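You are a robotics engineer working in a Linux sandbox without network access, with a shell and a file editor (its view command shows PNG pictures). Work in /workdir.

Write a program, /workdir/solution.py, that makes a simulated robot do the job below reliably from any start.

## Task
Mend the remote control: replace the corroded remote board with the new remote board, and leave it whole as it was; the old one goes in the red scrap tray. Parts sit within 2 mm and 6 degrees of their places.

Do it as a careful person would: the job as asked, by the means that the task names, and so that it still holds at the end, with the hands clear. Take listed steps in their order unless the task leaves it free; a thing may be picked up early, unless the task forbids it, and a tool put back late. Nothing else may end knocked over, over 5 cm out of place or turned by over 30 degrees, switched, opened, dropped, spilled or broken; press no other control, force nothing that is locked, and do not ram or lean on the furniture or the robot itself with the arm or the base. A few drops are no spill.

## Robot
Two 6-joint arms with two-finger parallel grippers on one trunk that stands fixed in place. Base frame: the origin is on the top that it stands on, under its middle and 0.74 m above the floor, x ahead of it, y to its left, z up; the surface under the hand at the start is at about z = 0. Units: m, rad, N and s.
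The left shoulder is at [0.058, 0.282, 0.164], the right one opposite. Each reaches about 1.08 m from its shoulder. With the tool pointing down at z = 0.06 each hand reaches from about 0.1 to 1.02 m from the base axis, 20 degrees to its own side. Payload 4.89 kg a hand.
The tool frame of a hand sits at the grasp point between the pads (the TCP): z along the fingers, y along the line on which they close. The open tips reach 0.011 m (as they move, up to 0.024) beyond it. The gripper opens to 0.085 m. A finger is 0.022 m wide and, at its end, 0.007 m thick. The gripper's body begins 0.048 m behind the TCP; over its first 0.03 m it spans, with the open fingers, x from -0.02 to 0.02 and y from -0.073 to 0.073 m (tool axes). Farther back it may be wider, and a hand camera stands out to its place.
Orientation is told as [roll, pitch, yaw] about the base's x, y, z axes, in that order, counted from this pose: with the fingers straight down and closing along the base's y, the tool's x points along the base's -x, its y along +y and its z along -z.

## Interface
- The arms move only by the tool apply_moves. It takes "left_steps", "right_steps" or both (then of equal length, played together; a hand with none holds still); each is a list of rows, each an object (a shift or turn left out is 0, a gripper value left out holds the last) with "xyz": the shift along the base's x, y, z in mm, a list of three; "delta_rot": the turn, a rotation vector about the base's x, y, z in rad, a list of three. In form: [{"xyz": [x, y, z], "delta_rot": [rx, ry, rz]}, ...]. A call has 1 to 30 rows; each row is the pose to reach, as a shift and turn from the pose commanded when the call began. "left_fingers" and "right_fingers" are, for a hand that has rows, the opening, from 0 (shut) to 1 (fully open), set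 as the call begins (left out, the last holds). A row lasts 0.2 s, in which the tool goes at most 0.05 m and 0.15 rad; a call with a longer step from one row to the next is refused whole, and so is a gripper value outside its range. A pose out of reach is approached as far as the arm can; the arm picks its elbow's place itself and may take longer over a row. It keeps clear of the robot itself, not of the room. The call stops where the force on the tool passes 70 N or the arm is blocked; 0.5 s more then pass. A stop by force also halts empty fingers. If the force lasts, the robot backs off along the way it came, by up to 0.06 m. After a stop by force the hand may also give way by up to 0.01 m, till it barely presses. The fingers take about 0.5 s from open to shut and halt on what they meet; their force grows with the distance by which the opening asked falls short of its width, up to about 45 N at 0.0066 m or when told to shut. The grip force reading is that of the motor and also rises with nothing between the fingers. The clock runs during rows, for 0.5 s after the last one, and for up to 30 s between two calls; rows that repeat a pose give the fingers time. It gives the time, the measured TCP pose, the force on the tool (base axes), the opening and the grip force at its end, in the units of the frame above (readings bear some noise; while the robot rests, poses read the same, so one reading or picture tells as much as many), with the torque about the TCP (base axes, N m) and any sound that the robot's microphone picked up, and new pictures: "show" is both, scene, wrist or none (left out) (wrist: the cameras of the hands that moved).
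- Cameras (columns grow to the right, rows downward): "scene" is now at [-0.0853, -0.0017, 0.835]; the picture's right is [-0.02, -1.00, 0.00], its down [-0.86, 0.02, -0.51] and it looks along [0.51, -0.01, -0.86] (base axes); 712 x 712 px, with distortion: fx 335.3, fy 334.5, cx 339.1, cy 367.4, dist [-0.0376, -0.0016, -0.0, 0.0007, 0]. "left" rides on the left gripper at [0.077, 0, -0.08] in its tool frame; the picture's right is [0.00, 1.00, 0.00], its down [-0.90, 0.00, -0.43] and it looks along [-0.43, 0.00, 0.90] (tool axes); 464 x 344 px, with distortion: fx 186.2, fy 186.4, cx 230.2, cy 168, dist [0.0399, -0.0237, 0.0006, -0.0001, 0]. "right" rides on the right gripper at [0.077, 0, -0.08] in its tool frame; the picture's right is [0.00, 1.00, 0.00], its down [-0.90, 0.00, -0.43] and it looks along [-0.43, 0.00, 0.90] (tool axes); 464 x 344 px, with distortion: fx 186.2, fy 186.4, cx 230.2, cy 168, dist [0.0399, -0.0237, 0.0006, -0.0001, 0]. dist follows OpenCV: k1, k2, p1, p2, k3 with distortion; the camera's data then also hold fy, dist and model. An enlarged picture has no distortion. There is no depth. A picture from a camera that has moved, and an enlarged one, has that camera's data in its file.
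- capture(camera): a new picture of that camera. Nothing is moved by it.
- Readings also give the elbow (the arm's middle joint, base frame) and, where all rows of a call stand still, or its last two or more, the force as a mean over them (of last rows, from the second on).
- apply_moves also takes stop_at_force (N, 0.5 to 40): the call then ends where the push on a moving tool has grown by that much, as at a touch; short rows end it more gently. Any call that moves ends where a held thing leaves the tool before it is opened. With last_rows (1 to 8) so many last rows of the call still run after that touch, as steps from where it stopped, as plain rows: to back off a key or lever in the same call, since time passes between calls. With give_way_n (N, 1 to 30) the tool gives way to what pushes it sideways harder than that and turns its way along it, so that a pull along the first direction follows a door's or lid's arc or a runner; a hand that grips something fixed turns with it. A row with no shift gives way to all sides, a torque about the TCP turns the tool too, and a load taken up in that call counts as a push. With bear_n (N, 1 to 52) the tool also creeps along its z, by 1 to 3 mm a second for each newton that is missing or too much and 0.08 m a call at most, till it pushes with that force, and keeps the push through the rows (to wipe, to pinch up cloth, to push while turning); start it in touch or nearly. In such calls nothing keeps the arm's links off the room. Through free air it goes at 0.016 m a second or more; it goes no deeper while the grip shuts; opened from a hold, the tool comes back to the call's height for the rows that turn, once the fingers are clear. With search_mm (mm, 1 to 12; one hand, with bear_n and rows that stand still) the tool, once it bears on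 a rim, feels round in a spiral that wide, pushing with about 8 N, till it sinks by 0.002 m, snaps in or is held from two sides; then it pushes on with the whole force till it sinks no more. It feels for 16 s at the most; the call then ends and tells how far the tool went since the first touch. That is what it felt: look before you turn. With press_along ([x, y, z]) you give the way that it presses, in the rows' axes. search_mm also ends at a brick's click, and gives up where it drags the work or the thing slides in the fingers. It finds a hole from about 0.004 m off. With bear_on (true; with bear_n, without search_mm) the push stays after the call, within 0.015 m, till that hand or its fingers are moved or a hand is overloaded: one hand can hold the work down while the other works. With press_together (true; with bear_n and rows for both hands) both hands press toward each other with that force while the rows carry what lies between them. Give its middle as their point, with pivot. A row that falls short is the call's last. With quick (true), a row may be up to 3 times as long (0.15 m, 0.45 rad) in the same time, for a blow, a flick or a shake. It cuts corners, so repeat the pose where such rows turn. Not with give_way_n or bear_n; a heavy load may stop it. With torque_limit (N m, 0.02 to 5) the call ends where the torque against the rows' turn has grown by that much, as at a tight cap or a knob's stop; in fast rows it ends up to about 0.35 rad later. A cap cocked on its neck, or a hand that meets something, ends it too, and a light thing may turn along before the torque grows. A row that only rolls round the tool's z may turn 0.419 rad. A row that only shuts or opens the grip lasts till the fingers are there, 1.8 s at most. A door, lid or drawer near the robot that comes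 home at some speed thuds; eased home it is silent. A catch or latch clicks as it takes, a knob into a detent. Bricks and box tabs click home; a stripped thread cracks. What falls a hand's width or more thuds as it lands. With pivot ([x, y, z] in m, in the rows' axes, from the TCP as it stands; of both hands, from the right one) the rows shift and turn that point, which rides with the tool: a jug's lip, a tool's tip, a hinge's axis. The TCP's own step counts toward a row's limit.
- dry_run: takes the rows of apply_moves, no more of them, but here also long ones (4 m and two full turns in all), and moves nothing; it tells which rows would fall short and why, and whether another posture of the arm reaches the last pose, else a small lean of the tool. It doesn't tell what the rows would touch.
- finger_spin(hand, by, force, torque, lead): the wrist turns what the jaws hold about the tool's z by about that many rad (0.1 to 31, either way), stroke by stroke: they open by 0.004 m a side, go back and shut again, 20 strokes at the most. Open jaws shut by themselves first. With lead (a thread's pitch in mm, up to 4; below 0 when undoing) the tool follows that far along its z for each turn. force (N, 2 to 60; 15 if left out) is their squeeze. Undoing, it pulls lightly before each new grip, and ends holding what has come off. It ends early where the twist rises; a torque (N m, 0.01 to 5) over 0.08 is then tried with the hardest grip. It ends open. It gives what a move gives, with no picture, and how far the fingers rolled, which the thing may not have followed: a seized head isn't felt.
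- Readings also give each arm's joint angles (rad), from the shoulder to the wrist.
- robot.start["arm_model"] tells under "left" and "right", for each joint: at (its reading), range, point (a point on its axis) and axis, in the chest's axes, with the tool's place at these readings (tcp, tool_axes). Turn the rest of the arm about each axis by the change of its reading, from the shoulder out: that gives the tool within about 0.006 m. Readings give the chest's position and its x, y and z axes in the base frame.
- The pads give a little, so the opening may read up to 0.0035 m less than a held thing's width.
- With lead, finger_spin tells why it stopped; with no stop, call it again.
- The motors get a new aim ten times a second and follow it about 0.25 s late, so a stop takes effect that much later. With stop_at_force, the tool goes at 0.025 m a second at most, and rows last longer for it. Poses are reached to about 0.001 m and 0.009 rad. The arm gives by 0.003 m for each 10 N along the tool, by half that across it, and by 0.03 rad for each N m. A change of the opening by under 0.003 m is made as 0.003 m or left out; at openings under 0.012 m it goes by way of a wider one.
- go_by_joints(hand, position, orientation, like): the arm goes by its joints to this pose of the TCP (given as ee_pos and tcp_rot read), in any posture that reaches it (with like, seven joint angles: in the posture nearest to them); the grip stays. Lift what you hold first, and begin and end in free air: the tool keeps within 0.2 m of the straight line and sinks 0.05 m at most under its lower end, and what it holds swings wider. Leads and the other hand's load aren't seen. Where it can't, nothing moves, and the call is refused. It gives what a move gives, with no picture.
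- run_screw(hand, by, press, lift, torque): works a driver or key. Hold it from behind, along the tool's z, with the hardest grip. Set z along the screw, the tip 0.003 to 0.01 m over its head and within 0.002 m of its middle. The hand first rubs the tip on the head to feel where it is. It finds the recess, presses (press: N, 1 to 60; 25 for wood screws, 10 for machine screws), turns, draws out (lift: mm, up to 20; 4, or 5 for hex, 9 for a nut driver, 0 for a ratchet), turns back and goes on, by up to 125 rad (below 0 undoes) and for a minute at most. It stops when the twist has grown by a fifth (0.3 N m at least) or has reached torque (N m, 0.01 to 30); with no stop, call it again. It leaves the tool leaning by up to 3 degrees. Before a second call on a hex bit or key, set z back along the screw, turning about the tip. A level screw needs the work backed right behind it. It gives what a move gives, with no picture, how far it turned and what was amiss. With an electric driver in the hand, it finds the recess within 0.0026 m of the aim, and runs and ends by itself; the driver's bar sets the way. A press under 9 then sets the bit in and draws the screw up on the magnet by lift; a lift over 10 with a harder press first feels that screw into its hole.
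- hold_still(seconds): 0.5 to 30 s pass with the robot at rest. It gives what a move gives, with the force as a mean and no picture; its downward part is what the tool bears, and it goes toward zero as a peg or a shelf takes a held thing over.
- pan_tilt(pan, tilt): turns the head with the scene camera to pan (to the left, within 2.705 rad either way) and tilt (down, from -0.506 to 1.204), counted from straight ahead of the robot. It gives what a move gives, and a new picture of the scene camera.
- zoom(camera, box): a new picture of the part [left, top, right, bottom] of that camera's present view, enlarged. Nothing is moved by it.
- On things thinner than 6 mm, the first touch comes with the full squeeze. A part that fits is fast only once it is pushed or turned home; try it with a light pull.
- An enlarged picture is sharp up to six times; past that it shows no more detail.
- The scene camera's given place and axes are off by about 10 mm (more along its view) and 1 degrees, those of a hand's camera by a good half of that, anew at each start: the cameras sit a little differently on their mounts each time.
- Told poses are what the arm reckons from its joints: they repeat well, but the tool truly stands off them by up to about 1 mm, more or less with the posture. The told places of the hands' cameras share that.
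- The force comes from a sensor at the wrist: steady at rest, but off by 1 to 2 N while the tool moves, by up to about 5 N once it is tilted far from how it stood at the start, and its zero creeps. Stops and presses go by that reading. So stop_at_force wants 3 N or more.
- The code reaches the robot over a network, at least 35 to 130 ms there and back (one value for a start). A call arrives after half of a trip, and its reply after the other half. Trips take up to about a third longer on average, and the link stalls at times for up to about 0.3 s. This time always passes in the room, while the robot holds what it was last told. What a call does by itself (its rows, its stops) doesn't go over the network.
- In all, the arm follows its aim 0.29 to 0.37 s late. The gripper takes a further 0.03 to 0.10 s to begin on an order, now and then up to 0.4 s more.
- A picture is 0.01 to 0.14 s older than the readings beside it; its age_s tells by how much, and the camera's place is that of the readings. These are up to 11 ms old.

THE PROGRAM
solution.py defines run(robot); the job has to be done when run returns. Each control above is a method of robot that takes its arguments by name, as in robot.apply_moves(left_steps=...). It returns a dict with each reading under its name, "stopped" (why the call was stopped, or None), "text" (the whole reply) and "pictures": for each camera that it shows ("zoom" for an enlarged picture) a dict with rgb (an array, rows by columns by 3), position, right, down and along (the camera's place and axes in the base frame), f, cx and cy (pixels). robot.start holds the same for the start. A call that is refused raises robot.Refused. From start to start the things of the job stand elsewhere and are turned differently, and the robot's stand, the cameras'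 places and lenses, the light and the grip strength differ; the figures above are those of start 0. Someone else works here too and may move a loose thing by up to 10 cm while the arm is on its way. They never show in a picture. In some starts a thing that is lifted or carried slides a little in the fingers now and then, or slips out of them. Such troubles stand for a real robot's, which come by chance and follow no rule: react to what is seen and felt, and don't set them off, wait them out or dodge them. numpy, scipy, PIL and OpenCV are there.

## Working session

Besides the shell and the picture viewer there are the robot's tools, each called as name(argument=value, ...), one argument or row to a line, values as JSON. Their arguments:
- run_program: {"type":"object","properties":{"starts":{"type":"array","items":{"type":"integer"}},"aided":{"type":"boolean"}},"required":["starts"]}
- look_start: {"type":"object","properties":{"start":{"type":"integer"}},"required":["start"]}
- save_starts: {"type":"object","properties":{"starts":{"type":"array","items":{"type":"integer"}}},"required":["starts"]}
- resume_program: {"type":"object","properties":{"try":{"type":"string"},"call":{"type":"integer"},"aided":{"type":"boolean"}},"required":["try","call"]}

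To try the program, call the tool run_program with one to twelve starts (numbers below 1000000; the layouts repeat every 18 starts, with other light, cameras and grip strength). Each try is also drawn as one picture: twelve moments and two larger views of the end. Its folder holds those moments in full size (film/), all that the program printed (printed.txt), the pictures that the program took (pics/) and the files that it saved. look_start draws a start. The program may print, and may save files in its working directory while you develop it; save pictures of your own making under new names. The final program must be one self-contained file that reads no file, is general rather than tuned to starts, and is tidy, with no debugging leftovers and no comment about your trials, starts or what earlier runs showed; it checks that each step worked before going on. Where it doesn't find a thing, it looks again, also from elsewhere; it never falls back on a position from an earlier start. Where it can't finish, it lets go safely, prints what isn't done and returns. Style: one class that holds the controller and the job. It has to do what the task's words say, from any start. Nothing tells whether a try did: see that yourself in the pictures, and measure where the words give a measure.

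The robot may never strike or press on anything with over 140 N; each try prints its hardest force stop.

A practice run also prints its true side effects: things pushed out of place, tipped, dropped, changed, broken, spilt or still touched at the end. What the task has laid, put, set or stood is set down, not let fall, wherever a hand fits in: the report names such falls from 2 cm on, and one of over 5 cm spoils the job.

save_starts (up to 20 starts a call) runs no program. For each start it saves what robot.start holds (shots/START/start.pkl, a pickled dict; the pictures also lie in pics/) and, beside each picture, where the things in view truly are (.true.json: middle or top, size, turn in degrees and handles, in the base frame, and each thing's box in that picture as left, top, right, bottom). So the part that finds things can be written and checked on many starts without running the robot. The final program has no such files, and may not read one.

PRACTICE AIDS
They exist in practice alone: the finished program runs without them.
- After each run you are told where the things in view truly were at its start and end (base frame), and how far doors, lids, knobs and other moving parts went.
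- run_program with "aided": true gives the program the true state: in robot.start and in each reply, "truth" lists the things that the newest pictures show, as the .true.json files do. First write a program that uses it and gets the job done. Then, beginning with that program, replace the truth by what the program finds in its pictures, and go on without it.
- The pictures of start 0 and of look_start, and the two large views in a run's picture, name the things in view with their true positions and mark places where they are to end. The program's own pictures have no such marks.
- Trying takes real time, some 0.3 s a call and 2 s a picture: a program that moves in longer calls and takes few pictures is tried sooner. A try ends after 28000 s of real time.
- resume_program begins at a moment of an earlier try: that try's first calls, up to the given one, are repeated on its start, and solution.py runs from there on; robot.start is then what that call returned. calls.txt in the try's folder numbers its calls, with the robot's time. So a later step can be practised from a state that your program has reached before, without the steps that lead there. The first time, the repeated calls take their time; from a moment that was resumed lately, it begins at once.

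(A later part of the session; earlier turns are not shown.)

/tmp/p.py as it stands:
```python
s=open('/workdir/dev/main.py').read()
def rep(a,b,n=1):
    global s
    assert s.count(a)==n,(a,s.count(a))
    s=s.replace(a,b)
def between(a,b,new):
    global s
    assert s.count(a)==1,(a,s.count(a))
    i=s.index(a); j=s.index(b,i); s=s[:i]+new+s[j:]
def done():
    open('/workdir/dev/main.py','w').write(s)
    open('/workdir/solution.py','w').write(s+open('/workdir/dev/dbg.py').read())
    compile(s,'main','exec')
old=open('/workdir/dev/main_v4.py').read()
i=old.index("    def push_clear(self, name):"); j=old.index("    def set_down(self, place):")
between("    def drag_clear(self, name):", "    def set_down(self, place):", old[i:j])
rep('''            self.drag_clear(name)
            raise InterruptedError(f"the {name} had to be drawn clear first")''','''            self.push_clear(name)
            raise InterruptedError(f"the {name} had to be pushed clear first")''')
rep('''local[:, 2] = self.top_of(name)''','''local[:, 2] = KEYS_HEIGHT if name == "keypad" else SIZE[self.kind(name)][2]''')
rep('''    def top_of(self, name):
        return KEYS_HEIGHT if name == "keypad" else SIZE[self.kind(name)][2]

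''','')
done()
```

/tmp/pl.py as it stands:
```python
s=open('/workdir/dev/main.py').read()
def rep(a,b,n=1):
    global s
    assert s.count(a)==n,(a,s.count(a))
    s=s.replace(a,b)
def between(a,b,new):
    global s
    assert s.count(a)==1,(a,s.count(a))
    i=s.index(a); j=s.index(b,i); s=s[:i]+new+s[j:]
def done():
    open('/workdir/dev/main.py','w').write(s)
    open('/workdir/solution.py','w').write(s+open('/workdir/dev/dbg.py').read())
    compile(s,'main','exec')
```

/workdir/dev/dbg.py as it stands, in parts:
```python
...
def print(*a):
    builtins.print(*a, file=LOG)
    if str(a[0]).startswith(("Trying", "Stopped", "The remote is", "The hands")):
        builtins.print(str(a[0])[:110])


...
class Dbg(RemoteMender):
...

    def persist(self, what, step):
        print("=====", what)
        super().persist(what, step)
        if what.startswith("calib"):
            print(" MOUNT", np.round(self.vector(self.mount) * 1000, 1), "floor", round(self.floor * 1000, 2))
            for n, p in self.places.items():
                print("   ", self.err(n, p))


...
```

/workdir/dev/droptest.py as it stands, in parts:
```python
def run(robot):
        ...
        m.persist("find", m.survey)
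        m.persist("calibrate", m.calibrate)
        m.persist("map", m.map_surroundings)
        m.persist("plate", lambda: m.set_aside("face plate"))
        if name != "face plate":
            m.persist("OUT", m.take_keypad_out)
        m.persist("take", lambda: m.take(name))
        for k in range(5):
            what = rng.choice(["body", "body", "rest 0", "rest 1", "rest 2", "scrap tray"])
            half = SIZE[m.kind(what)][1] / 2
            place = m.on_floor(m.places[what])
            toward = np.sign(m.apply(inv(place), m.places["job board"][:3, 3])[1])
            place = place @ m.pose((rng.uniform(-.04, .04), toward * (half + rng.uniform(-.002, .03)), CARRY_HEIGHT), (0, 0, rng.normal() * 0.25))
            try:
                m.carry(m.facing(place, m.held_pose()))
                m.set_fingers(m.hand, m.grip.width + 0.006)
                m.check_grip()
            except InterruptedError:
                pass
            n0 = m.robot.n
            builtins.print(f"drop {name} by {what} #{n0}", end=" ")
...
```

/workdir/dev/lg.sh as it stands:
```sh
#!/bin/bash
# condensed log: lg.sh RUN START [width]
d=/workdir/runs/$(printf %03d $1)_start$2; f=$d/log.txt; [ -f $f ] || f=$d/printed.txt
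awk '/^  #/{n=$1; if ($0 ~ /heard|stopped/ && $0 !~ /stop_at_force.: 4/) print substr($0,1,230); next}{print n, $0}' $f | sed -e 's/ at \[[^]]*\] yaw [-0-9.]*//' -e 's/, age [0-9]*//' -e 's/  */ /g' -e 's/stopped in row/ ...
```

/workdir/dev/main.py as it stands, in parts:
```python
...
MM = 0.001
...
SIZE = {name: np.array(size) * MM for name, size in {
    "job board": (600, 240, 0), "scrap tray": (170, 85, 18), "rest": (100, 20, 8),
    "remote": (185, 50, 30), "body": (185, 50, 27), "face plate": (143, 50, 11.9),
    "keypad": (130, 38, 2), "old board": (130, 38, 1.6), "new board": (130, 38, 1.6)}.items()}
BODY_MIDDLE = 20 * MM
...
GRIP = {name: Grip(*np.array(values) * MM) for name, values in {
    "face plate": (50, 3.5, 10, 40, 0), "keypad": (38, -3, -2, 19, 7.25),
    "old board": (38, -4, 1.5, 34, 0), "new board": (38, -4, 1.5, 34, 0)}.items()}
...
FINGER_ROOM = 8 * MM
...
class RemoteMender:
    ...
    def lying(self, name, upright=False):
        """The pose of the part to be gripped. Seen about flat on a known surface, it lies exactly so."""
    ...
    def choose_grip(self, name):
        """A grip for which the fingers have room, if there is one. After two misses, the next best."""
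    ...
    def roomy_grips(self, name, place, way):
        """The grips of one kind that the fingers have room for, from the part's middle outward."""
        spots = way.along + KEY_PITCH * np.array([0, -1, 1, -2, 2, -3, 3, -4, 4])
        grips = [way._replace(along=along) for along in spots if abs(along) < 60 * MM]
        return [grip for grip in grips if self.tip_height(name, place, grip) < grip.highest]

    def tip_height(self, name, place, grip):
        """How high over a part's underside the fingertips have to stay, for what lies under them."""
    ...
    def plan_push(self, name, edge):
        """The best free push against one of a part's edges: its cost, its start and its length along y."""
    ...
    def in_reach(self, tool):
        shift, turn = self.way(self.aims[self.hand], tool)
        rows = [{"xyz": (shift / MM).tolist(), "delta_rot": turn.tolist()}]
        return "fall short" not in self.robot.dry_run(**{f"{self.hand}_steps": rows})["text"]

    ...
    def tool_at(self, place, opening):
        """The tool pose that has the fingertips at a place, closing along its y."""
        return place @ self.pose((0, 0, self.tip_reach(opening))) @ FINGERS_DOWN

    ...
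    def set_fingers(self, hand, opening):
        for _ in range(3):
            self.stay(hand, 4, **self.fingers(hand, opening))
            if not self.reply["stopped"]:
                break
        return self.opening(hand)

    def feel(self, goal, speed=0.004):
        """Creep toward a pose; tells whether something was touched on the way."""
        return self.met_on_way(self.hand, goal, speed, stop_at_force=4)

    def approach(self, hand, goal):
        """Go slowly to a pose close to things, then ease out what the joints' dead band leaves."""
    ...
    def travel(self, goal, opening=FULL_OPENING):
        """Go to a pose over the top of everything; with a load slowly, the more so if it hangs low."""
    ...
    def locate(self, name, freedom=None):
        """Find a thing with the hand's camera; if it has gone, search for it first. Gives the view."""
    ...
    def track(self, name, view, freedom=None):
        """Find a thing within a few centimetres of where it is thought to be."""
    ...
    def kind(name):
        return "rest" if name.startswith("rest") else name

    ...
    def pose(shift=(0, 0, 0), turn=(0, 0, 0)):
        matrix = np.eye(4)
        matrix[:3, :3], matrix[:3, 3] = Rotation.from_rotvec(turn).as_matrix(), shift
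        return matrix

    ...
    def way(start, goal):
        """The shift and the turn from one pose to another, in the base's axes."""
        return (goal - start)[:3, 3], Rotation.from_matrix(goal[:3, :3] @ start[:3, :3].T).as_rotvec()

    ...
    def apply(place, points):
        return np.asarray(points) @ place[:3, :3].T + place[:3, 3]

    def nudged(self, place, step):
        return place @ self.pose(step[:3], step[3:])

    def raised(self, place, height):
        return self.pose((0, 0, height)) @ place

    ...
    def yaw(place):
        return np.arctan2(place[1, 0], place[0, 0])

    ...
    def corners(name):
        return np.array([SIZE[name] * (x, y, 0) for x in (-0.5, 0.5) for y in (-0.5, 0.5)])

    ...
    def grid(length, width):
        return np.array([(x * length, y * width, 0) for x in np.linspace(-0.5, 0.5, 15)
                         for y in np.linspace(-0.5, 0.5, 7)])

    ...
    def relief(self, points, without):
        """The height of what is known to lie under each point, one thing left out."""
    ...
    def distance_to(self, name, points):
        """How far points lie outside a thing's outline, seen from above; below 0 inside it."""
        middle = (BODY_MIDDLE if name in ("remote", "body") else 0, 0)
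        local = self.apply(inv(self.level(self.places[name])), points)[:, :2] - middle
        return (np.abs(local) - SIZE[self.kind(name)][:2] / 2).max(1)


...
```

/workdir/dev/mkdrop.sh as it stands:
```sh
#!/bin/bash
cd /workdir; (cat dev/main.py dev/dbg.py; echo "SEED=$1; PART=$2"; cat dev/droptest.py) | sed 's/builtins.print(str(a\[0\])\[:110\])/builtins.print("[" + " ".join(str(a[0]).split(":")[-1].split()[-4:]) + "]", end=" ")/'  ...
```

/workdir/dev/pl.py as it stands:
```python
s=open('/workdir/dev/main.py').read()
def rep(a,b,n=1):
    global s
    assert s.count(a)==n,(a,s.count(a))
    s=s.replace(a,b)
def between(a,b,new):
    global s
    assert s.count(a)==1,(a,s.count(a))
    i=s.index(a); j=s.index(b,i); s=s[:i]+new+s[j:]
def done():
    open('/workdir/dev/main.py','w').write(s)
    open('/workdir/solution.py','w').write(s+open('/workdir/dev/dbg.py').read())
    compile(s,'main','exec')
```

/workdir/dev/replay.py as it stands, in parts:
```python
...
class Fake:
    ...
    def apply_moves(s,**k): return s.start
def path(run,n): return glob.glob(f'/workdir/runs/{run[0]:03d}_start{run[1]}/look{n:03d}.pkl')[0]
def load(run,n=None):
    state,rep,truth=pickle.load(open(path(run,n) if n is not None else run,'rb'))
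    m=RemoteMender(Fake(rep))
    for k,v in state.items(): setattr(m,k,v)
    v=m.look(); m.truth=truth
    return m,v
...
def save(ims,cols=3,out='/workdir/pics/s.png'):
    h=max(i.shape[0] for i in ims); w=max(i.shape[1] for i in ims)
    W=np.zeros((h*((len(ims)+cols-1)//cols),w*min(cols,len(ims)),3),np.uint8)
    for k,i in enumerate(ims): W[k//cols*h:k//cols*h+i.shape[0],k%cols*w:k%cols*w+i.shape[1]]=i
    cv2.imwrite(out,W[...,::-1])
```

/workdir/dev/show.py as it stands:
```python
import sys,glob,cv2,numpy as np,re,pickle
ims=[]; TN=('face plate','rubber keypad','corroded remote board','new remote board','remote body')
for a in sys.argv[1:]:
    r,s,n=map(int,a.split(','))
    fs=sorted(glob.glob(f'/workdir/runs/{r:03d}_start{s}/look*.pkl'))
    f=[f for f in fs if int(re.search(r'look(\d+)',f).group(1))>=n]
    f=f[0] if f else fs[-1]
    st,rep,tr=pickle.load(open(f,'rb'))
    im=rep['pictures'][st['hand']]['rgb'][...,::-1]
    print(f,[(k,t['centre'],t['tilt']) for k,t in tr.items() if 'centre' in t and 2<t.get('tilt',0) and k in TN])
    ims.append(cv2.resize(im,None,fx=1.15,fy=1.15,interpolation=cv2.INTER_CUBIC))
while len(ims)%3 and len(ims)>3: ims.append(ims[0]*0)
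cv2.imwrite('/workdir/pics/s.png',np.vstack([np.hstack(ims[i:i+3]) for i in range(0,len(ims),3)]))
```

```bash
cd /workdir; cat > /tmp/t2.py <<'EOF'
import sys; sys.path.insert(0,'/workdir/dev')
from replay import *
ims=[]
for run,n,name in [((56,31),219,'old board'),((56,31),243,'old board'),((56,31),267,'old board'),((56,32),407,'face plate'),((56,32),427,'face plate')]:
    m,v=load(run,n); m.in_reach=lambda t:True
    m.track(name,v)
    print(run,n,np.round(m.places[name][:3,3]*1000),round(np.degrees(m.yaw(m.places[name]))))
    for e in range(4):
        c,s,far=m.plan_push(name,e); print('   ',e,round(c,3),np.round(s[:3,3]*1000),np.round(s[:2,1],2),far)
    im=np.full((520,400,3),255,np.uint8)
    P=lambda p:np.int32([(200-(p[1]-0.1)*900*0.8),(430-p[0]*900*0.8)])
    for k in m.places:
        fp=m.apply(m.places[k]@m.pose((BODY_MIDDLE if k=='body' else 0,0,0)),m.corners(m.kind(k)))[[0,1,3,2]]
        cv2.polylines(im,[np.array([P(p) for p in fp])],True,(255,0,0) if k==name else (0,0,0),1)
    ims.append(im[80:400])
save(ims)
EOF
python3 /tmp/t2.py
```

```text
(56, 31) 219 [253. 174.   6.] -37
    0 4.05 [235. 150.  26.] [0.6 0.8] 0.01
    1 0.99 [314. 128.   7.] [-0.8  0.6] 0.01
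    2 5.0 [271. 198.   7.] [-0.6 -0.8] 0.0
    3 4.108 [193. 220.  25.] [ 0.8 -0.6] 0.08
(56, 31) 243 [250. 177.   6.] -37
    0 4.072 [232. 153.  26.] [0.6 0.8] 0.01
    1 0.99 [311. 131.   7.] [-0.8  0.6] 0.01
    2 5.0 [269. 200.   7.] [-0.6 -0.8] 0.0
    3 4.11 [190. 223.  25.] [ 0.8 -0.6] 0.07
(56, 31) 267 [242. 181.   6.] -36
    0 5.0 [225. 157.  26.] [0.59 0.81] 0.0
    1 0.99 [304. 136.   7.] [-0.81  0.59] 0.01
    2 5.0 [260. 205.   7.] [-0.59 -0.81] 0.0
    3 4.12 [181. 226.  25.] [ 0.81 -0.59] 0.08
(56, 32) 407 [356.   4.   7.] -92
    0 4.026 [320.   5.  37.] [ 1.   -0.04] 0.01
    1 0.12 [353. -79.   7.] [0.04 1.  ] 0.08
    2 5.0 [392.   2.   7.] [-1.    0.04] 0.0
    3 0.96 [359.  86.   7.] [-0.04 -1.  ] 0.04
(56, 32) 427 [356.  -1.   7.] -92
    0 4.026 [320.   1.  37.] [ 1.   -0.04] 0.01
    1 0.128 [352. -83.   7.] [0.04 1.  ] 0.1
    2 5.0 [392.  -2.   7.] [-1.    0.04] 0.0
    3 0.97 [359.  82.   7.] [-0.04 -1.  ] 0.03
```

View /workdir/pics/s.png

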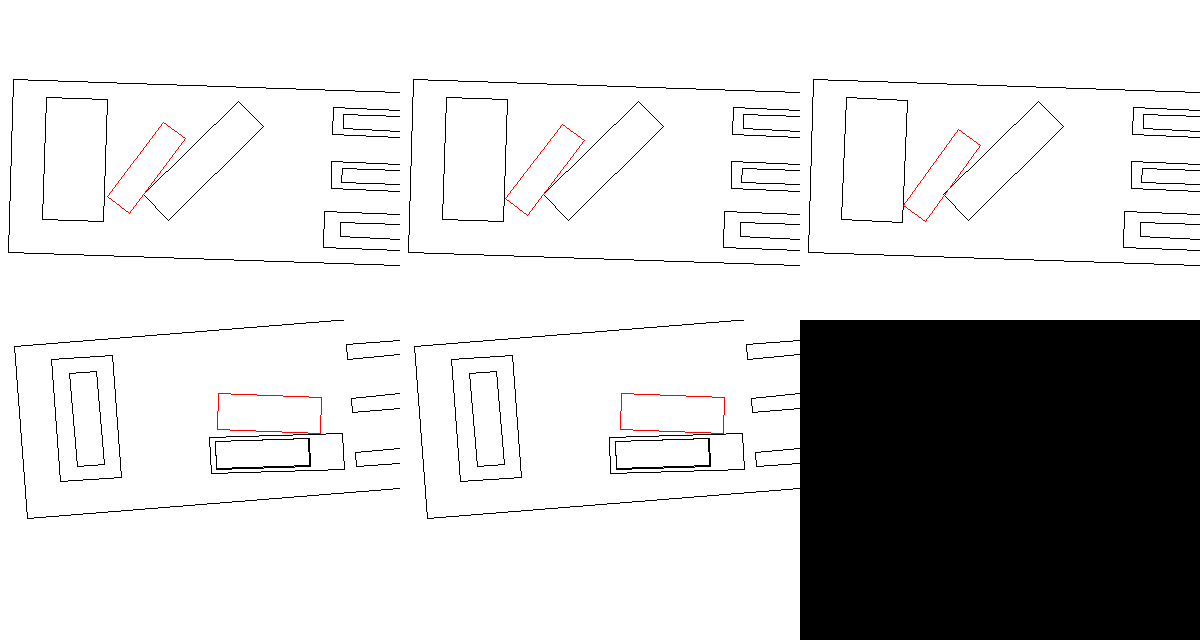

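```bash
cd /workdir; grep "^  #\(38[0-3]\|39[7-9]\|41[4-9]\|56[89]\|57[0-2]\|59[01]\) " runs/056_start32/log.txt | cut -c1-200; grep -h "stop_at_force': 5}" runs/056_start*/log.txt runs/054_start*/log.txt | cut -c1-150 | grep -c stopped;  grep -h -B1 "stop_at_force': 5}" runs/056_start{18,24,26,31}/log.txt | cut -c1-150 | head -30
```

```text
  #380 611s l n3 [0.3488, -0.0177, 0.08] [0.003, 0.002, -1.513] F[0.0, 0.7, -0.2] w0.0853 g0.0  
  #381 614s l n14 [0.3526, -0.079, 0.0801] [0.004, -0.002, -0.037] F[-0.3, 0.9, -0.2] w0.0 g28.0 {'left_fingers': 0.0} 
  #382 617s l n8 [0.3529, -0.0786, 0.0471] [-0.003, -0.002, -0.036] F[-0.4, 0.3, 0.2] w0.0 g27.9 {'stop_at_force': 7} 
  #383 619s l n6 [0.353, -0.0786, 0.0366] [-0.003, -0.002, -0.036] F[-1.4, 1.0, 5.7] w0.0 g28.1 {'stop_at_force': 7} 
  #397 639s l n15 [0.3529, -0.0792, 0.0797] [0.005, 0.002, -0.042] F[0.0, 0.5, 0.1] w0.0 g28.0 {'left_fingers': 0.0} 
  #398 641s l n8 [0.3526, -0.079, 0.0469] [0.0, 0.002, -0.037] F[-0.3, 0.1, 0.7] w0.0 g28.0 {'stop_at_force': 7} 
  #399 643s l n5 [0.3526, -0.0789, 0.0367] [0.0, 0.002, -0.037] F[-0.2, -0.1, 1.4] w0.0 g28.0 {'stop_at_force': 7} ['stopped in row 5 (left hand): the force on the tool changed by as much']
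  #414 665s l n8 [0.3591, 0.0855, 0.0471] [0.0, 0.0, -0.038] F[-0.8, -0.9, 0.7] w0.0 g26.7 {'stop_at_force': 7} 
  #415 668s l n6 [0.3595, 0.0861, 0.0354] [0.0, -0.002, -0.038] F[-0.2, -0.2, 0.1] w0.0 g26.1 {'stop_at_force': 7} 
  #416 669s l n10 [0.3592, 0.0861, 0.0321] [0.0, -0.002, -0.038] F[0.1, 0.0, 0.3] w0.0 g25.7 {'stop_at_force': 4} ['stopped in row 7 (left hand): the force on the tool changed by as much']
  #417 671s l n2 [0.3592, 0.0863, 0.0332] [0.0, -0.002, -0.038] F[0.1, 0.1, 0.3] w0.0 g26.2  
  #418 672s l n13 [0.3591, 0.0836, 0.0331] [0.0, -0.002, -0.04] F[-0.4, -0.4, 0.6] w0.0 g25.9 {'stop_at_force': 5} ['stopped in row 3 (left hand): the force on the tool changed by as much']
  #419 673s l n2 [0.359, 0.0867, 0.0329] [0.0, -0.002, -0.038] F[-0.5, -0.1, 0.2] w0.0 g25.9  
  #568 895s l n2 [0.3571, 0.0614, 0.0355] [0.0, 0.0, -0.025] F[-1.0, 0.0, 0.5] w0.0 g27.9  
  #569 896s l n2 [0.3571, 0.0614, 0.0355] [0.0, 0.0, -0.025] F[-1.0, 0.0, 0.6] w0.0 g28.3  
  #570 898s l n10 [0.3574, 0.0614, 0.0311] [0.0, 0.0, -0.025] F[-0.5, -0.3, 1.3] w0.0 g25.1 {'stop_at_force': 4} ['stopped in row 8 (left hand): the force on the tool changed by as much']
  #571 899s l n2 [0.3573, 0.0615, 0.0319] [0.0, 0.0, -0.025] F[-0.4, -0.3, 0.9] w0.0 g28.0  
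  #572 901s l n5 [0.3574, 0.0598, 0.0315] [0.0, 0.0, -0.025] F[-0.3, -0.1, 0.0] w0.0 g28.4 {'stop_at_force': 5} ['stopped in row 3 (left hand): the force on the tool changed by as much']
  #590 928s l n6 [0.3531, -0.1083, 0.0401] [0.0, -0.002, -0.031] F[-0.5, -0.6, 0.0] w0.0 g28.9 {'stop_at_force': 4} 
  #591 935s l n30 [0.3568, 0.0053, 0.0398] [0.0, -0.002, -0.031] F[-0.3, -0.6, 0.6] w0.0 g27.9 {'stop_at_force': 5} 
23
  #224 346s l n2 [0.2591, 0.0058, 0.0314] [0.0, 0.0, -0.052] F[0.2, 0.3, 0.1] w0.0 g30.5  
  #225 350s l n30 [0.2624, 0.0657, 0.0319] [0.0, 0.0, -0.052] F[0.4, 0.4, -0.1] w0.0 g31.0 {'stop_at_force': 5} ['stopped in row 17 (left hand): the f
--
  #248 382s l n2 [0.2659, 0.0616, 0.0316] [-0.005, -0.003, -0.059] F[0.1, 0.3, 0.1] w0.0 g30.8  
  #249 387s l n20 [0.2698, 0.1359, 0.0317] [-0.005, -0.003, -0.059] F[0.3, -0.5, 0.8] w0.0 g30.7 {'stop_at_force': 5} 
--
  #420 639s l n2 [0.3168, 0.0151, 0.0313] [-0.002, -0.004, 0.051] F[0.1, 0.6, -0.2] w0.0 g26.8  
  #421 641s l n5 [0.3177, 0.0019, 0.031] [-0.002, -0.004, 0.052] F[0.2, 1.6, 0.5] w0.0 g27.3 {'stop_at_force': 5} 
--
  #317 536s l n2 [0.3826, -0.2638, 0.0322] [0.0, 0.002, 0.002] F[-0.8, 0.5, 2.0] w0.0 g25.0  
  #318 538s l n20 [0.3825, -0.257, 0.0329] [0.0, 0.002, 0.002] F[-1.0, 1.1, 2.5] w0.0 g25.0 {'stop_at_force': 5} ['stopped in row 4 (left hand): the f
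--
  #337 568s l n2 [0.3828, -0.2583, 0.0338] [-0.002, 0.002, -0.023] F[-0.9, 0.1, 0.6] w0.0 g25.2  
  #338 570s l n8 [0.3829, -0.2344, 0.0337] [-0.004, 0.002, -0.023] F[-0.4, -0.4, 0.3] w0.0 g25.0 {'stop_at_force': 5} 
--
  #444 726s l n2 [0.2889, -0.2079, 0.0313] [0.002, 0.0, -0.113] F[0.2, 0.0, 0.4] w0.0 g22.9  
  #445 728s l n30 [0.2919, -0.1915, 0.0316] [0.002, 0.0, -0.113] F[-0.1, -0.1, 0.7] w0.0 g22.6 {'stop_at_force': 5} ['stopped in row 7 (left hand): th
--
  #464 756s l n2 [0.2907, -0.1912, 0.0314] [0.002, 0.004, -0.119] F[0.2, -0.3, 0.3] w0.0 g21.6  
  #465 762s l n30 [0.3042, -0.0782, 0.0317] [0.002, 0.004, -0.119] F[-0.2, -1.1, 1.0] w0.0 g21.4 {'stop_at_force': 5} 
--
  #499 811s l n2 [0.3218, 0.0692, 0.0318] [-0.003, -0.002, -0.124] F[-0.4, -0.2, 0.9] w0.0 g22.4  
  #500 813s l n5 [0.3198, 0.0548, 0.0323] [-0.002, -0.002, -0.124] F[-0.3, 0.1, 0.8] w0.0 g22.0 {'stop_at_force': 5} 
--
  #229 353s l n2 [0.314, 0.1285, 0.0321] [0.002, -0.004, -2.218] F[-0.1, -0.1, -0.2] w0.0 g27.8  
  #230 354s l n5 [0.303, 0.1363, 0.0328] [0.003, -0.002, -2.22] F[1.5, -0.7, 2.8] w0.0 g28.0 {'stop_at_force': 5} 
--
  #253 387s l n2 [0.3114, 0.1305, 0.032] [0.003, 0.0, -2.218] F[-0.4, 0.1, -0.1] w0.0 g30.5  
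  #254 389s l n5 [0.3003, 0.1385, 0.0314] [0.003, 0.0, -2.218] F[0.3, -0.3, 0.3] w0.0 g30.4 {'stop_at_force': 5} 
--
```

```bash
cd /workdir; cat > solution.py <<'EOF'
def run(robot):
    for k in range(8):
        r = robot.apply_moves(left_steps=[{"xyz": [0, -1.5, 0]}] * 3)
        print(r["left_ee_pos"], r["left_force"], r["left_moment"], r["stopped"])
    r = robot.apply_moves(left_steps=[{"xyz": [0, -4 * k, 0]} for k in range(1, 5)], show="wrist")
    print(r["left_ee_pos"], r["left_force"], r["left_moment"], r["stopped"])
EOF
```

```text
(no output)
```

resume_program(
  try="056_start32",
  call=417,
  aided=true,
)

```text
start 32: the program ran to its end; ended at 683 s after 9 calls; force stops 0; side effects: rc face is still touched; picture: runs/058_start32/film.png
truly, at the start (base frame, m): remote body middle [0.299, -0.008, 0.02], turned -88.0 degrees; new remote board middle [0.444, -0.156, 0.016], turned -86.0 degrees; rubber keypad middle [0.298, 0.012, 0.032], turned -88.0 degrees; face plate middle [0.298, 0.012, 0.026], turned -88.0 degrees; red scrap tray top [0.347, 0.258, 0.011], turned 94.0 degrees; remote control leaflet middle [0.617, 0.072, 0.133], turned -89.0 degrees; scrap tray middle [0.347, 0.258, 0.016], turned -86.0 degrees; job board middle [0.353, 0.048, 0.008], turned -86.0 degrees
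truly, at the end (base frame, m): remote body middle [0.301, -0.008, 0.02], turned -88.0 degrees; new remote board middle [0.3, 0.012, 0.026], turned -88.0 degrees; rubber keypad middle [0.3, 0.012, 0.032], turned -88.0 degrees; face plate middle [0.356, -0.025, 0.013], turned -92.0 degrees; corroded remote board middle [0.347, 0.257, 0.012], turned 4.0 degrees; red scrap tray top [0.347, 0.258, 0.011], turned 94.0 degrees; job board middle [0.353, 0.048, 0.008], turned -86.0 degrees; scrap tray middle [0.347, 0.258, 0.016], turned -86.0 degrees; remote control leaflet middle [0.617, 0.072, 0.133], turned -89.0 degrees
[0.359, 0.0846, 0.0333] [-0.5, 1.2, 1.9] [-0.03, -0.05, -0.01] None
[0.3592, 0.0834, 0.0336] [-0.5, 2.3, 3.2] [-0.02, -0.05, 0.0] None
[0.3593, 0.0817, 0.0334] [-0.6, 3.0, 2.9] [-0.13, -0.05, 0.0] None
[0.3592, 0.0803, 0.0333] [-0.1, 1.9, 1.3] [-0.16, -0.01, -0.02] None
[0.3592, 0.0784, 0.0336] [0.1, 1.8, 2.6] [-0.07, 0.03, 0.01] None
[0.3594, 0.0776, 0.0336] [-0.3, 2.4, 3.5] [-0.08, 0.01, 0.0] None
[0.3594, 0.0761, 0.0335] [-0.6, 2.2, 3.3] [-0.02, -0.02, 0.0] None
[0.3592, 0.0741, 0.0335] [-0.3, 2.4, 2.7] [-0.06, 0.02, -0.02] None
[0.3594, 0.0585, 0.0342] [-0.1, 3.0, 4.7] [-0.03, 0.05, -0.01] None
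```

```bash
cd /workdir; cat dev/pl.py - > /tmp/p.py <<'EOF'
rep("for attempt in range(14):","for attempt in range(20):")
rep('''        self.approach(self.hand, self.raised(tool, 4 * MM))
        # The fingertips glide just over a floor, which they feel for, or over what stands on it.
        if self.feel(self.raised(tool, 0.8 * MM if start[2, 3] > self.floor + 5 * MM else -3 * MM)):''','''        # The fingertips glide just over a floor, which they feel for, or over what stands on it.
        if self.feel(self.raised(tool, 0.8 * MM if start[2, 3] > self.floor + 5 * MM else -3 * MM)):''')
rep("begun, 0.02, stop_at_force=5)","begun, 0.02, stop_at_force=10)")
rep('''        self.locate(name)
        grip = self.choose_grip(name)
''','''        self.locate(name)
        if name in ("old board", "new board"):
            self.make_room(name)
        grip = self.choose_grip(name)
''')
rep('''    def push_clear(self, name):''','''    def make_room(self, name):
        """Spread the fingers over a board that lies flat beside the body or the tray, to edge these away."""
        place, reach = self.lying(name), SIZE[name][1] + 3 * FINGER_ROOM
        swept = self.apply(place, self.grid(0.03, reach + 2 * FINGER_ROOM))
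        near = [other for other in ("body", "scrap tray") if abs(self.distance_to(other, swept).min() + 0.01) < 0.01]
        if not near or self.relief(swept, name, *near).max() > self.floor + MM or place[2, 3] > self.floor + MM:
            return
        tool = self.tool_at(self.raised(place, SIZE[name][2] + MM), 0)
        self.travel(self.raised(tool, 16 * MM), opening=0)
        self.approach(self.hand, tool)
        self.set_fingers(self.hand, reach)
        self.set_fingers(self.hand, reach - FINGER_ROOM)
        for moved in (*near, name):
            self.locate(moved)

    def push_clear(self, name):''')
rep('''    def relief(self, points, without):
        """The height of what is known to lie under each point, one thing left out."""''','''    def relief(self, points, *without):
        """The height of what is known to lie under each point, some things left out."""''')
rep('''set(self.places) - {without, "job board"}''','''set(self.places) - {*without, "job board"}''')
rep('''            grips = self.roomy_grips(name, self.lying(name, way.upright), way)
            if grips:
''','''            place = self.lying(name, way.upright)
            grips = self.roomy_grips(name, place, way)
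            if grips and (place[2, 2] > 0.999 or self.in_reach(self.tool_at(place, way.width))):
''')
rep('''        stop, tool = self.reply["stopped"] or "", self.tool(hand)
''','''        stop, tool = self.reply["stopped"] or "", self.tool(hand)
''')
rep('''            self.aims[hand] = self.nudged(goal, error * (0.3 if norm(shift) > 0.02 else 0))
        return stop''','''            self.aims[hand] = self.nudged(goal, error * (0.3 if norm(shift) > 0.02 else 0))
        if "passed its limit" in stop:
            raise RuntimeError("the hand ran into something")
        return stop''')
rep("except (InterruptedError, self.robot.Refused) as error:","except (InterruptedError, RuntimeError, self.robot.Refused) as error:")
done()
EOF
python3 /tmp/p.py; grep -n "class InterruptedError" dev/main.py; grep -h -o "stopped in row [0-9]* (left hand): .\{0,60\}" runs/05[2-7]*/log.txt | sed 's/row [0-9]*/row/' | sort | uniq -c | sort -rn | head; grep -m1 "passed its" runs/056_start26/log.txt | cut -c90-300
```

```text
    326 stopped in row (left hand): the force on the tool changed by as muc']
    243 stopped in row (left hand): the force on the tool changed by as much']
     55 stopped in row (left hand): the held thing left the tool; the comman']
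     28 stopped in row (left hand): the force on the tool changed by as much as was asked; the c
     12 stopped in row (left hand): the force on the tool passed its limit a']
      3 stopped in row (left hand): the held thing left the tool; the comma']
      3 stopped in row (left hand): the force on the tool passed its limit at 79 N (the readings
      2 stopped in row (left hand): the force on the tool passed its limit at 78 N (the readings
      1 stopped in row (left hand): the force on the tool passed its limit at 94 N (the readings
      1 stopped in row (left hand): the force on the tool passed its limit at 80 N (the readings
852 g0.0 {'left_fingers': 1.0} ['stopped in row 17 (left hand): the force on the tool passed its limit ']
```

```bash
cd /workdir; cat dev/pl.py - > /tmp/p.py <<'EOF'
between("    def make_room(self, name):","    def push_clear(self, name):",'''    def make_room(self, name):
        """If a board lies flat, close beside the body or the tray, spread the fingers to edge these away."""
        place, grip = self.lying(name), GRIP[name]
        swept = self.apply(place, self.grid(0.03, grip.width + 5 * FINGER_ROOM))
        loose = [other for other in ("body", "scrap tray") if self.distance_to(other, swept).min() < 0]
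        flat = max(place[2, 3], self.relief(swept, name, *loose).max()) < self.floor + MM
        if flat and self.tip_height(name, place, grip) > grip.highest:
            tool = self.tool_at(self.raised(place, SIZE[name][2] + MM), 0)
            self.travel(self.raised(tool, 16 * MM), opening=0)
            self.approach(self.hand, tool)
            for room in (3 * FINGER_ROOM, FINGER_ROOM):
                self.set_fingers(self.hand, grip.width + room)
            for moved in (*loose, name):
                self.locate(moved)

''')
done()
EOF
python3 /tmp/p.py
sed -i 's/what = rng.choice(\["body", "body", "rest 0", "rest 1", "rest 2", "scrap tray"\])/what = rng.choice(["body", "body", "body", "scrap tray"])/; s/half + rng.uniform(-.002, .03)/half + rng.uniform(.008, .034)/; s/rng.normal() \* 0.25/rng.normal() * 0.15/' dev/droptest.py
python3 - <<'EOF'
s=open('/workdir/dev/dbg.py').read()
if 'def make_room' not in s:
    s=s.replace('''    def persist(self''','''    def make_room(self, name):
        n = self.robot.n
        super().make_room(name)
        if self.robot.n > n:
            print("Trying: MADE ROOM")

    def persist(self''')
    open('/workdir/dev/dbg.py','w').write(s)
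EOF
dev/mkdrop.sh 3 '["old board","old board","face plate"]'
```

```text
(no output)
```

run_program(
  starts=[19,21,23,24,25,26,27,31],
  aided=true,
)

```text
start 19: the program ran to its end; ended at 513 s after 310 calls; force stops 0; side effects: rc worn is still touched; picture: runs/059_start19/film.png
truly, at the start (base frame, m): remote body middle [0.338, 0.059, 0.02], turned -130.0 degrees; new remote board middle [0.386, -0.205, 0.016], turned -98.0 degrees; rubber keypad middle [0.351, 0.074, 0.032], turned -130.0 degrees; face plate middle [0.351, 0.074, 0.026], turned -130.0 degrees; red scrap tray top [0.381, 0.22, 0.011], turned 82.0 degrees; remote control leaflet middle [0.625, 0.015, 0.133], turned -90.0 degrees; scrap tray middle [0.381, 0.22, 0.016], turned -98.0 degrees
truly, at the end (base frame, m): remote body middle [0.286, 0.082, 0.02], turned -102.0 degrees; new remote board middle [0.386, -0.205, 0.016], turned -98.0 degrees; rubber keypad middle [0.312, -0.194, 0.02], turned -98.0 degrees; face plate middle [0.238, -0.185, 0.013], turned -98.0 degrees; corroded remote board middle [0.349, 0.12, 0.055], turned -101.0 degrees; red scrap tray top [0.381, 0.22, 0.011], turned 82.0 degrees; scrap tray middle [0.381, 0.22, 0.016], turned -98.0 degrees; job board middle [0.341, 0.014, 0.008], turned -98.0 degrees; remote control leaflet middle [0.625, 0.015, 0.133], turned -90.0 degrees
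drop old board by body #155 [MADE ROOM] ok 32
drop old board by body #191 [MADE ROOM] ok 34
drop old board by body #228 [MADE ROOM] ok 32
drop old board by body #262 [MADE ROOM] ok 30
drop old board by body #295 ok 15

start 21: the program ran to its end; ended at 541 s after 318 calls; force stops 0; side effects: rc face is still touched; picture: runs/059_start21/film.png
truly, at the start (base frame, m): remote body middle [0.297, -0.048, 0.02], turned -70.0 degrees; new remote board middle [0.428, -0.211, 0.016], turned -88.0 degrees; rubber keypad middle [0.29, -0.03, 0.032], turned -70.0 degrees; face plate middle [0.29, -0.03, 0.026], turned -70.0 degrees; red scrap tray top [0.345, 0.206, 0.011], turned 92.0 degrees; remote control leaflet middle [0.608, 0.041, 0.133], turned -91.0 degrees; scrap tray middle [0.345, 0.206, 0.016], turned -88.0 degrees; job board middle [0.344, -0.005, 0.008], turned -88.0 degrees
truly, at the end (base frame, m): remote body middle [0.294, -0.049, 0.02], turned -70.0 degrees; new remote board middle [0.428, -0.211, 0.016], turned -88.0 degrees; rubber keypad middle [0.288, -0.03, 0.032], turned -70.0 degrees; face plate middle [0.324, 0.018, 0.051], turned -70.0 degrees; corroded remote board middle [0.288, -0.03, 0.026], turned -70.0 degrees; red scrap tray top [0.345, 0.206, 0.011], turned 92.0 degrees; job board middle [0.344, -0.005, 0.008], turned -88.0 degrees; scrap tray middle [0.345, 0.206, 0.016], turned -88.0 degrees; remote control leaflet middle [0.608, 0.041, 0.133], turned -91.0 degrees
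drop face plate by body #107 ok 22
drop face plate by body #132 ok 26
drop face plate by body #161 ok 19
drop face plate by body #183 ok 20
drop face plate by body #206 [be pushed clear first.] [as the tool got.] [as the tool got.] [be pushed clear first.] [longer where it was.] [something on its way.] [longer where it was.] [be pushed clear first.] ok 112

start 23: the program ran to its end; ended at 503 s after 308 calls; force stops 0; side effects: rc face is still touched; picture: runs/059_start23/film.png
truly, at the start (base frame, m): remote body middle [0.317, 0.098, 0.02], turned -82.0 degrees; new remote board middle [0.383, -0.136, 0.016], turned -89.0 degrees; rubber keypad middle [0.314, 0.118, 0.032], turned -82.0 degrees; face plate middle [0.314, 0.118, 0.026], turned -82.0 degrees; red scrap tray top [0.308, 0.282, 0.011], turned 91.0 degrees; remote control leaflet middle [0.548, 0.092, 0.133], turned -91.0 degrees; blue t-shirt middle [0.454, 0.701, 0.046], its own corners (two of the hem, then the upper outer ends) [[0.411, 0.603, 0.002], [0.43, 0.635, 0.001], [0.494, 0.605, 0.03], [0.479, 0.605, 0.004]], the middle of its top edge [0.475, 0.76, 0.079], 13% lying open; job board middle [0.303, 0.072, 0.008], turned -89.0 degrees; scrap tray middle [0.308, 0.282, 0.016], turned -89.0 degrees
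truly, at the end (base frame, m): remote body middle [0.316, 0.098, 0.02], turned -82.0 degrees; new remote board middle [0.383, -0.136, 0.016], turned -89.0 degrees; rubber keypad middle [0.314, 0.118, 0.032], turned -83.0 degrees; face plate middle [0.305, 0.218, 0.062], turned -171.0 degrees; corroded remote board middle [0.314, 0.118, 0.026], turned -83.0 degrees; red scrap tray top [0.308, 0.282, 0.011], turned 91.0 degrees; scrap tray middle [0.308, 0.282, 0.016], turned -89.0 degrees; job board middle [0.303, 0.072, 0.008], turned -89.0 degrees; remote control leaflet middle [0.548, 0.092, 0.133], turned -91.0 degrees
drop face plate by body #102 [be pushed clear first.] [be pushed clear first.] [be pushed clear first.] [be pushed clear first.] ok 76
drop face plate by scrap tray #181 ok 14
drop face plate by body #198 ok 18
drop face plate by body #219 [be pushed clear first.] [be pushed clear first.] [be pushed clear first.] [be pushed clear first.] ok 72
drop face plate by scrap tray #294 ok 14

start 24: the program ran to its end; ended at 520 s after 306 calls; force stops 0; side effects: rc worn is still touched; picture: runs/059_start24/film.png
truly, at the start (base frame, m): remote body middle [0.332, -0.004, 0.02], turned -103.0 degrees; new remote board middle [0.406, -0.196, 0.016], turned -90.0 degrees; rubber keypad middle [0.337, 0.016, 0.032], turned -103.0 degrees; face plate middle [0.337, 0.016, 0.026], turned -103.0 degrees; red scrap tray top [0.342, 0.224, 0.011], turned 90.0 degrees; remote control leaflet middle [0.598, 0.077, 0.133], turned -85.0 degrees; scrap tray middle [0.342, 0.224, 0.016], turned -90.0 degrees; blue t-shirt middle [0.504, 0.651, 0.046], its own corners (two of the hem, then the upper outer ends) [[0.461, 0.553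, 0.002], [0.48, 0.585, 0.001], [0.544, 0.555, 0.03], [0.529, 0.555, 0.004]], the middle of its top edge [0.525, 0.71, 0.079], 13% lying open; job board middle [0.332, 0.014, 0.008], turned -90.0 degrees
truly, at the end (base frame, m): remote body middle [0.398, -0.039, 0.02], turned -125.0 degrees; new remote board middle [0.406, -0.196, 0.016], turned -90.0 degrees; rubber keypad middle [0.332, -0.196, 0.02], turned -90.0 degrees; face plate middle [0.257, -0.198, 0.013], turned -90.0 degrees; corroded remote board middle [0.387, 0.039, 0.054], turned -111.0 degrees; red scrap tray top [0.342, 0.224, 0.011], turned 90.0 degrees; job board middle [0.332, 0.014, 0.008], turned -90.0 degrees; scrap tray middle [0.342, 0.224, 0.016], turned -90.0 degrees; remote control leaflet middle [0.598, 0.077, 0.133], turned -85.0 degrees
drop old board by body #146 [MADE ROOM] ok 32
drop old board by body #181 [MADE ROOM] ok 34
drop old board by body #218 [MADE ROOM] ok 32
drop old board by body #253 [MADE ROOM] ok 31
drop old board by body #287 ok 19

start 25: the program ran to its end; ended at 389 s after 224 calls; force stops 0; side effects: rc face is still touched; picture: runs/059_start25/film.png
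truly, at the start (base frame, m): remote body middle [0.284, 0.037, 0.02], turned -124.0 degrees; new remote board middle [0.364, -0.142, 0.016], turned -92.0 degrees; rubber keypad middle [0.295, 0.054, 0.032], turned -124.0 degrees; face plate middle [0.295, 0.054, 0.026], turned -124.0 degrees; red scrap tray top [0.31, 0.28, 0.011], turned 88.0 degrees; remote control leaflet middle [0.544, -0.043, 0.133], turned -92.0 degrees; scrap tray middle [0.31, 0.28, 0.016], turned -92.0 degrees; blue t-shirt middle [0.454, 0.701, 0.046], its own corners (two of the hem, then the upper outer ends) [[0.411, 0.603, 0.002], [0.43, 0.635, 0.001], [0.494, 0.605, 0.03], [0.479, 0.605, 0.004]], the middle of its top edge [0.475, 0.76, 0.079], 13% lying open; job board middle [0.295, 0.07, 0.008], turned -92.0 degrees
truly, at the end (base frame, m): remote body middle [0.285, 0.037, 0.02], turned -124.0 degrees; new remote board middle [0.364, -0.142, 0.016], turned -92.0 degrees; rubber keypad middle [0.296, 0.053, 0.032], turned -125.0 degrees; face plate middle [0.247, 0.079, 0.057], turned -133.0 degrees; corroded remote board middle [0.296, 0.053, 0.026], turned -124.0 degrees; red scrap tray top [0.31, 0.28, 0.011], turned 88.0 degrees; job board middle [0.295, 0.07, 0.008], turned -92.0 degrees; scrap tray middle [0.31, 0.28, 0.016], turned -92.0 degrees; remote control leaflet middle [0.544, -0.043, 0.133], turned -92.0 degrees
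[out of the fingers.] drop face plate by scrap tray #117 [be pushed clear first.] ok 32
drop face plate by body #153 ok 16
drop face plate by body #172 ok 14
drop face plate by body #189 ok 14
drop face plate by body #206 ok 18

start 26: the program ran to its end; ended at 497 s after 304 calls; force stops 0; side effects: rc worn is still touched; picture: runs/059_start26/film.png
truly, at the start (base frame, m): remote body middle [0.259, -0.012, 0.02], turned -90.0 degrees; new remote board middle [0.396, -0.209, 0.016], turned -94.0 degrees; rubber keypad middle [0.259, 0.008, 0.032], turned -90.0 degrees; face plate middle [0.259, 0.008, 0.026], turned -90.0 degrees; red scrap tray top [0.36, 0.214, 0.011], turned 86.0 degrees; remote control leaflet middle [0.625, -0.076, 0.133], turned -90.0 degrees; scrap tray middle [0.36, 0.214, 0.016], turned -94.0 degrees; job board middle [0.336, 0.006, 0.008], turned -94.0 degrees
truly, at the end (base frame, m): remote body middle [0.221, -0.022, 0.02], turned -70.0 degrees; new remote board middle [0.396, -0.209, 0.016], turned -94.0 degrees; rubber keypad middle [0.247, -0.198, 0.02], turned -94.0 degrees; face plate middle [0.322, -0.204, 0.013], turned -94.0 degrees; corroded remote board middle [0.329, 0.148, 0.047], turned -3.0 degrees; red scrap tray top [0.363, 0.231, 0.011], turned 82.0 degrees; scrap tray middle [0.363, 0.231, 0.016], turned -98.0 degrees; job board middle [0.336, 0.006, 0.008], turned -94.0 degrees; remote control leaflet middle [0.625, -0.076, 0.133], turned -90.0 degrees
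drop old board by body #152 [MADE ROOM] ok 28
drop old board by body #183 ok 19
drop old board by body #205 [MADE ROOM] ok 35
drop old board by body #243 [MADE ROOM] ok 29
drop old board by scrap tray #276 [MADE ROOM] ok 28

start 27: the program ran to its end; ended at 423 s after 245 calls; force stops 0; side effects: none; picture: runs/059_start27/film.png
truly, at the start (base frame, m): remote body middle [0.305, 0.049, 0.02], turned -116.0 degrees; new remote board middle [0.423, -0.212, 0.016], turned -90.0 degrees; rubber keypad middle [0.314, 0.067, 0.032], turned -116.0 degrees; face plate middle [0.314, 0.067, 0.026], turned -116.0 degrees; red scrap tray top [0.356, 0.208, 0.011], turned 90.0 degrees; remote control leaflet middle [0.619, 0.057, 0.133], turned -89.0 degrees; job board middle [0.347, -0.002, 0.008], turned -90.0 degrees; blue t-shirt middle [0.504, 0.651, 0.046], its own corners (two of the hem, then the upper outer ends) [[0.461, 0.553, 0.002], [0.48, 0.585, 0.001], [0.544, 0.555, 0.03], [0.529, 0.555, 0.004]], the middle of its top edge [0.525, 0.71, 0.079], 13% lying open
truly, at the end (base frame, m): remote body middle [0.293, 0.061, 0.02], turned -120.0 degrees; new remote board middle [0.423, -0.212, 0.016], turned -90.0 degrees; rubber keypad middle [0.347, -0.213, 0.02], turned -90.0 degrees; face plate middle [0.272, -0.213, 0.013], turned -90.0 degrees; corroded remote board middle [0.41, 0.133, 0.016], turned 176.0 degrees; red scrap tray top [0.356, 0.208, 0.011], turned 90.0 degrees; blue t-shirt middle [0.504, 0.651, 0.046], its own corners (two of the hem, then the upper outer ends) [[0.461, 0.553, 0.002], [0.48, 0.585, 0.001], [0.544, 0.555, 0.03], [0.529, 0.555, 0.004]], the middle of its top edge [0.525, 0.71, 0.079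], 13% lying open; scrap tray middle [0.356, 0.208, 0.016], turned -90.0 degrees
drop old board by body #150 [MADE ROOM] ok 28
drop old board by body #181 [MADE ROOM] ok 28
drop old board by scrap tray #213 [be pushed clear first.] [find the old board]

start 31: the program ran to its end; ended at 514 s after 328 calls; force stops 0; side effects: rc worn is still touched; picture: runs/059_start31/film.png
truly, at the start (base frame, m): remote body middle [0.264, 0.095, 0.02], turned -46.0 degrees; new remote board middle [0.317, -0.149, 0.016], turned -92.0 degrees; rubber keypad middle [0.25, 0.109, 0.032], turned -46.0 degrees; face plate middle [0.25, 0.109, 0.026], turned -46.0 degrees; red scrap tray top [0.265, 0.273, 0.011], turned 88.0 degrees; remote control leaflet middle [0.506, 0.125, 0.133], turned -91.0 degrees; scrap tray middle [0.265, 0.273, 0.016], turned -92.0 degrees; blue t-shirt middle [0.404, 0.701, 0.046], its own corners (two of the hem, then the upper outer ends) [[0.361, 0.603, 0.002], [0.38, 0.635, 0.001], [0.444, 0.605, 0.03], [0.429, 0.605, 0.004]], the middle of its top edge [0.425, 0.76, 0.079], 13% lying open
truly, at the end (base frame, m): remote body middle [0.282, 0.106, 0.02], turned -59.0 degrees; new remote board middle [0.317, -0.149, 0.016], turned -92.0 degrees; rubber keypad middle [0.241, -0.146, 0.02], turned -92.0 degrees; face plate middle [0.166, -0.144, 0.013], turned -92.0 degrees; corroded remote board middle [0.303, 0.227, 0.047], turned 6.0 degrees; red scrap tray top [0.258, 0.306, 0.011], turned 103.0 degrees; scrap tray middle [0.258, 0.306, 0.016], turned -77.0 degrees; job board middle [0.249, 0.063, 0.008], turned -92.0 degrees; remote control leaflet middle [0.506, 0.125, 0.133], turned -91.0 degrees
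drop old board by body #170 ok 18
drop old board by body #190 [MADE ROOM] ok 28
drop old board by body #221 [MADE ROOM] ok 34
drop old board by scrap tray #258 [be pushed clear first.] ok 34
drop old board by scrap tray #294 [MADE ROOM] ok 34
```

```bash
cd /workdir; dev/lg.sh 59 27 | tail -16 | cut -c1-130; grep -h -B1 "stop_at_force': 10}" runs/059_start23/log.txt | cut -c1-130 | head -12; python3 dev/show.py 59,27,214 59,27,232 59,23,103 59,23,135 59,23,150 59,21,207
```

```text
#199 ACCEPT [0.76, 0.28, 0.25, 0.76] old board tilt 0.5 | ERR xy [-0.7 -0.9] z -1.1 yaw 0.5 (tilt 0)
#199 Trying: MADE ROOM
#204 ACCEPT [0.87, 0.27, 0.26] old board tilt 0.6 | ERR xy [-0.8 -0.4] z -0.7 yaw 0.5 (tilt 0)
#209 HOLD [ 0.3 -0.1 23.7 2.7 -8.2 -1.5] old board tilt 0.5 | ERR xy [ 0.1 -0.3] z -0.7 yaw 0.6 (tilt 0)
#213 ===== take
#217 ACCEPT [0.38, 0.34, 0.32, 0.38] old board tilt 11.1 | ERR xy [-0.3 -1.3] z 11.0 yaw 0.4 (tilt 11)
#228 Trying again to take: the old board had to be pushed clear first.
#231 REJECT [0.34, 0.32, 0.27, 0.37] old board tilt 11.9 | ERR xy [29.6 -0.9] z -0.7 yaw -2.0 (tilt 9)
#231 REJECT [0.32, 0.31, 0.3, 0.29] old board tilt 16.6 | ERR xy [-43.9 3.3] z 14.8 yaw 0.5 (tilt 9)
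#234 REJECT [0.4, 0.38, 0.3, 0.17] old board tilt 1.2 | ERR xy [ 9.9 -342.4] z 13.0 yaw 4.7 (tilt 9)
#236 REJECT [0.48, 0.41, 0.4, 0.25] old board tilt 8.7 | ERR xy [-1.1 2.1] z 12.4 yaw 1.0 (tilt 9)
#238 REJECT [0.38, 0.34, 0.18, 0.17] old board tilt 0.5 | ERR xy [ 10.9 -344.1] z 10.2 yaw 4.1 (tilt 9)
#241 REJECT [0.52, 0.41, 0.28, 0.17] old board tilt 1.9 | ERR xy [ 16.9 -333.7] z 15.4 yaw 5.8 (tilt 9)
#243 REJECT [0.61, 0.39, 0.36, 0.28] old board tilt 2.0 | ERR xy [ 16.2 -333. ] z 15.9 yaw 5.9 (tilt 9)
#245 REJECT [0.61, 0.4, 0.36, 0.17] old board tilt 2.1 | ERR xy [ 17.4 -334.6] z 14.6 yaw 5.9 (tilt 9)
#245 Stopped cannot find the old board
  #115 192s l n2 [0.2568, 0.1602, 0.0329] [-0.002, -0.002, 0.042] F[-0.4, -0.4, -0.5] w0.0 g26.1  
  #116 194s l n25 [0.2577, 0.1489, 0.0334] [-0.002, -0.002, 0.042] F[-0.6, -0.6, 0.1] w0.0 g26.0 {'stop_at_force': 10} ['stopped i
--
  #130 217s l n2 [0.2586, 0.1463, 0.0315] [0.005, 0.0, 0.035] F[0.1, -0.3, 0.0] w0.0 g26.0  
  #131 219s l n18 [0.2584, 0.1433, 0.0322] [0.005, 0.0, 0.035] F[-0.5, -0.3, 0.0] w0.0 g26.0 {'stop_at_force': 10} ['stopped in ro
--
  #145 241s l n2 [0.264, -0.0236, 0.037] [0.003, 0.003, 0.031] F[-0.5, -0.3, 0.8] w0.0 g23.7  
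  #146 247s l n28 [0.2611, 0.0804, 0.0369] [0.003, 0.003, 0.031] F[-0.8, -0.8, 0.4] w0.0 g23.5 {'stop_at_force': 10} 
--
  #159 265s l n20 [0.2893, 0.1601, 0.061] [-0.003, -0.004, -1.534] F[-0.2, -0.2, 0.5] w0.0 g23.2 {'stop_at_force': 4} 
  #160 267s l n5 [0.2759, 0.1604, 0.0612] [-0.003, -0.004, -1.534] F[0.4, -0.5, 0.6] w0.0 g23.7 {'stop_at_force': 10} 
--
/workdir/runs/059_start27/look217.pkl [('corroded remote board', [0.34, 0.141, 0.02], 11)]
/workdir/runs/059_start27/look234.pkl [('corroded remote board', [0.41, 0.133, 0.016], 9)]
/workdir/runs/059_start23/look106.pkl []
/workdir/runs/059_start23/look136.pkl []
/workdir/runs/059_start23/look151.pkl []
/workdir/runs/059_start21/look210.pkl []
```

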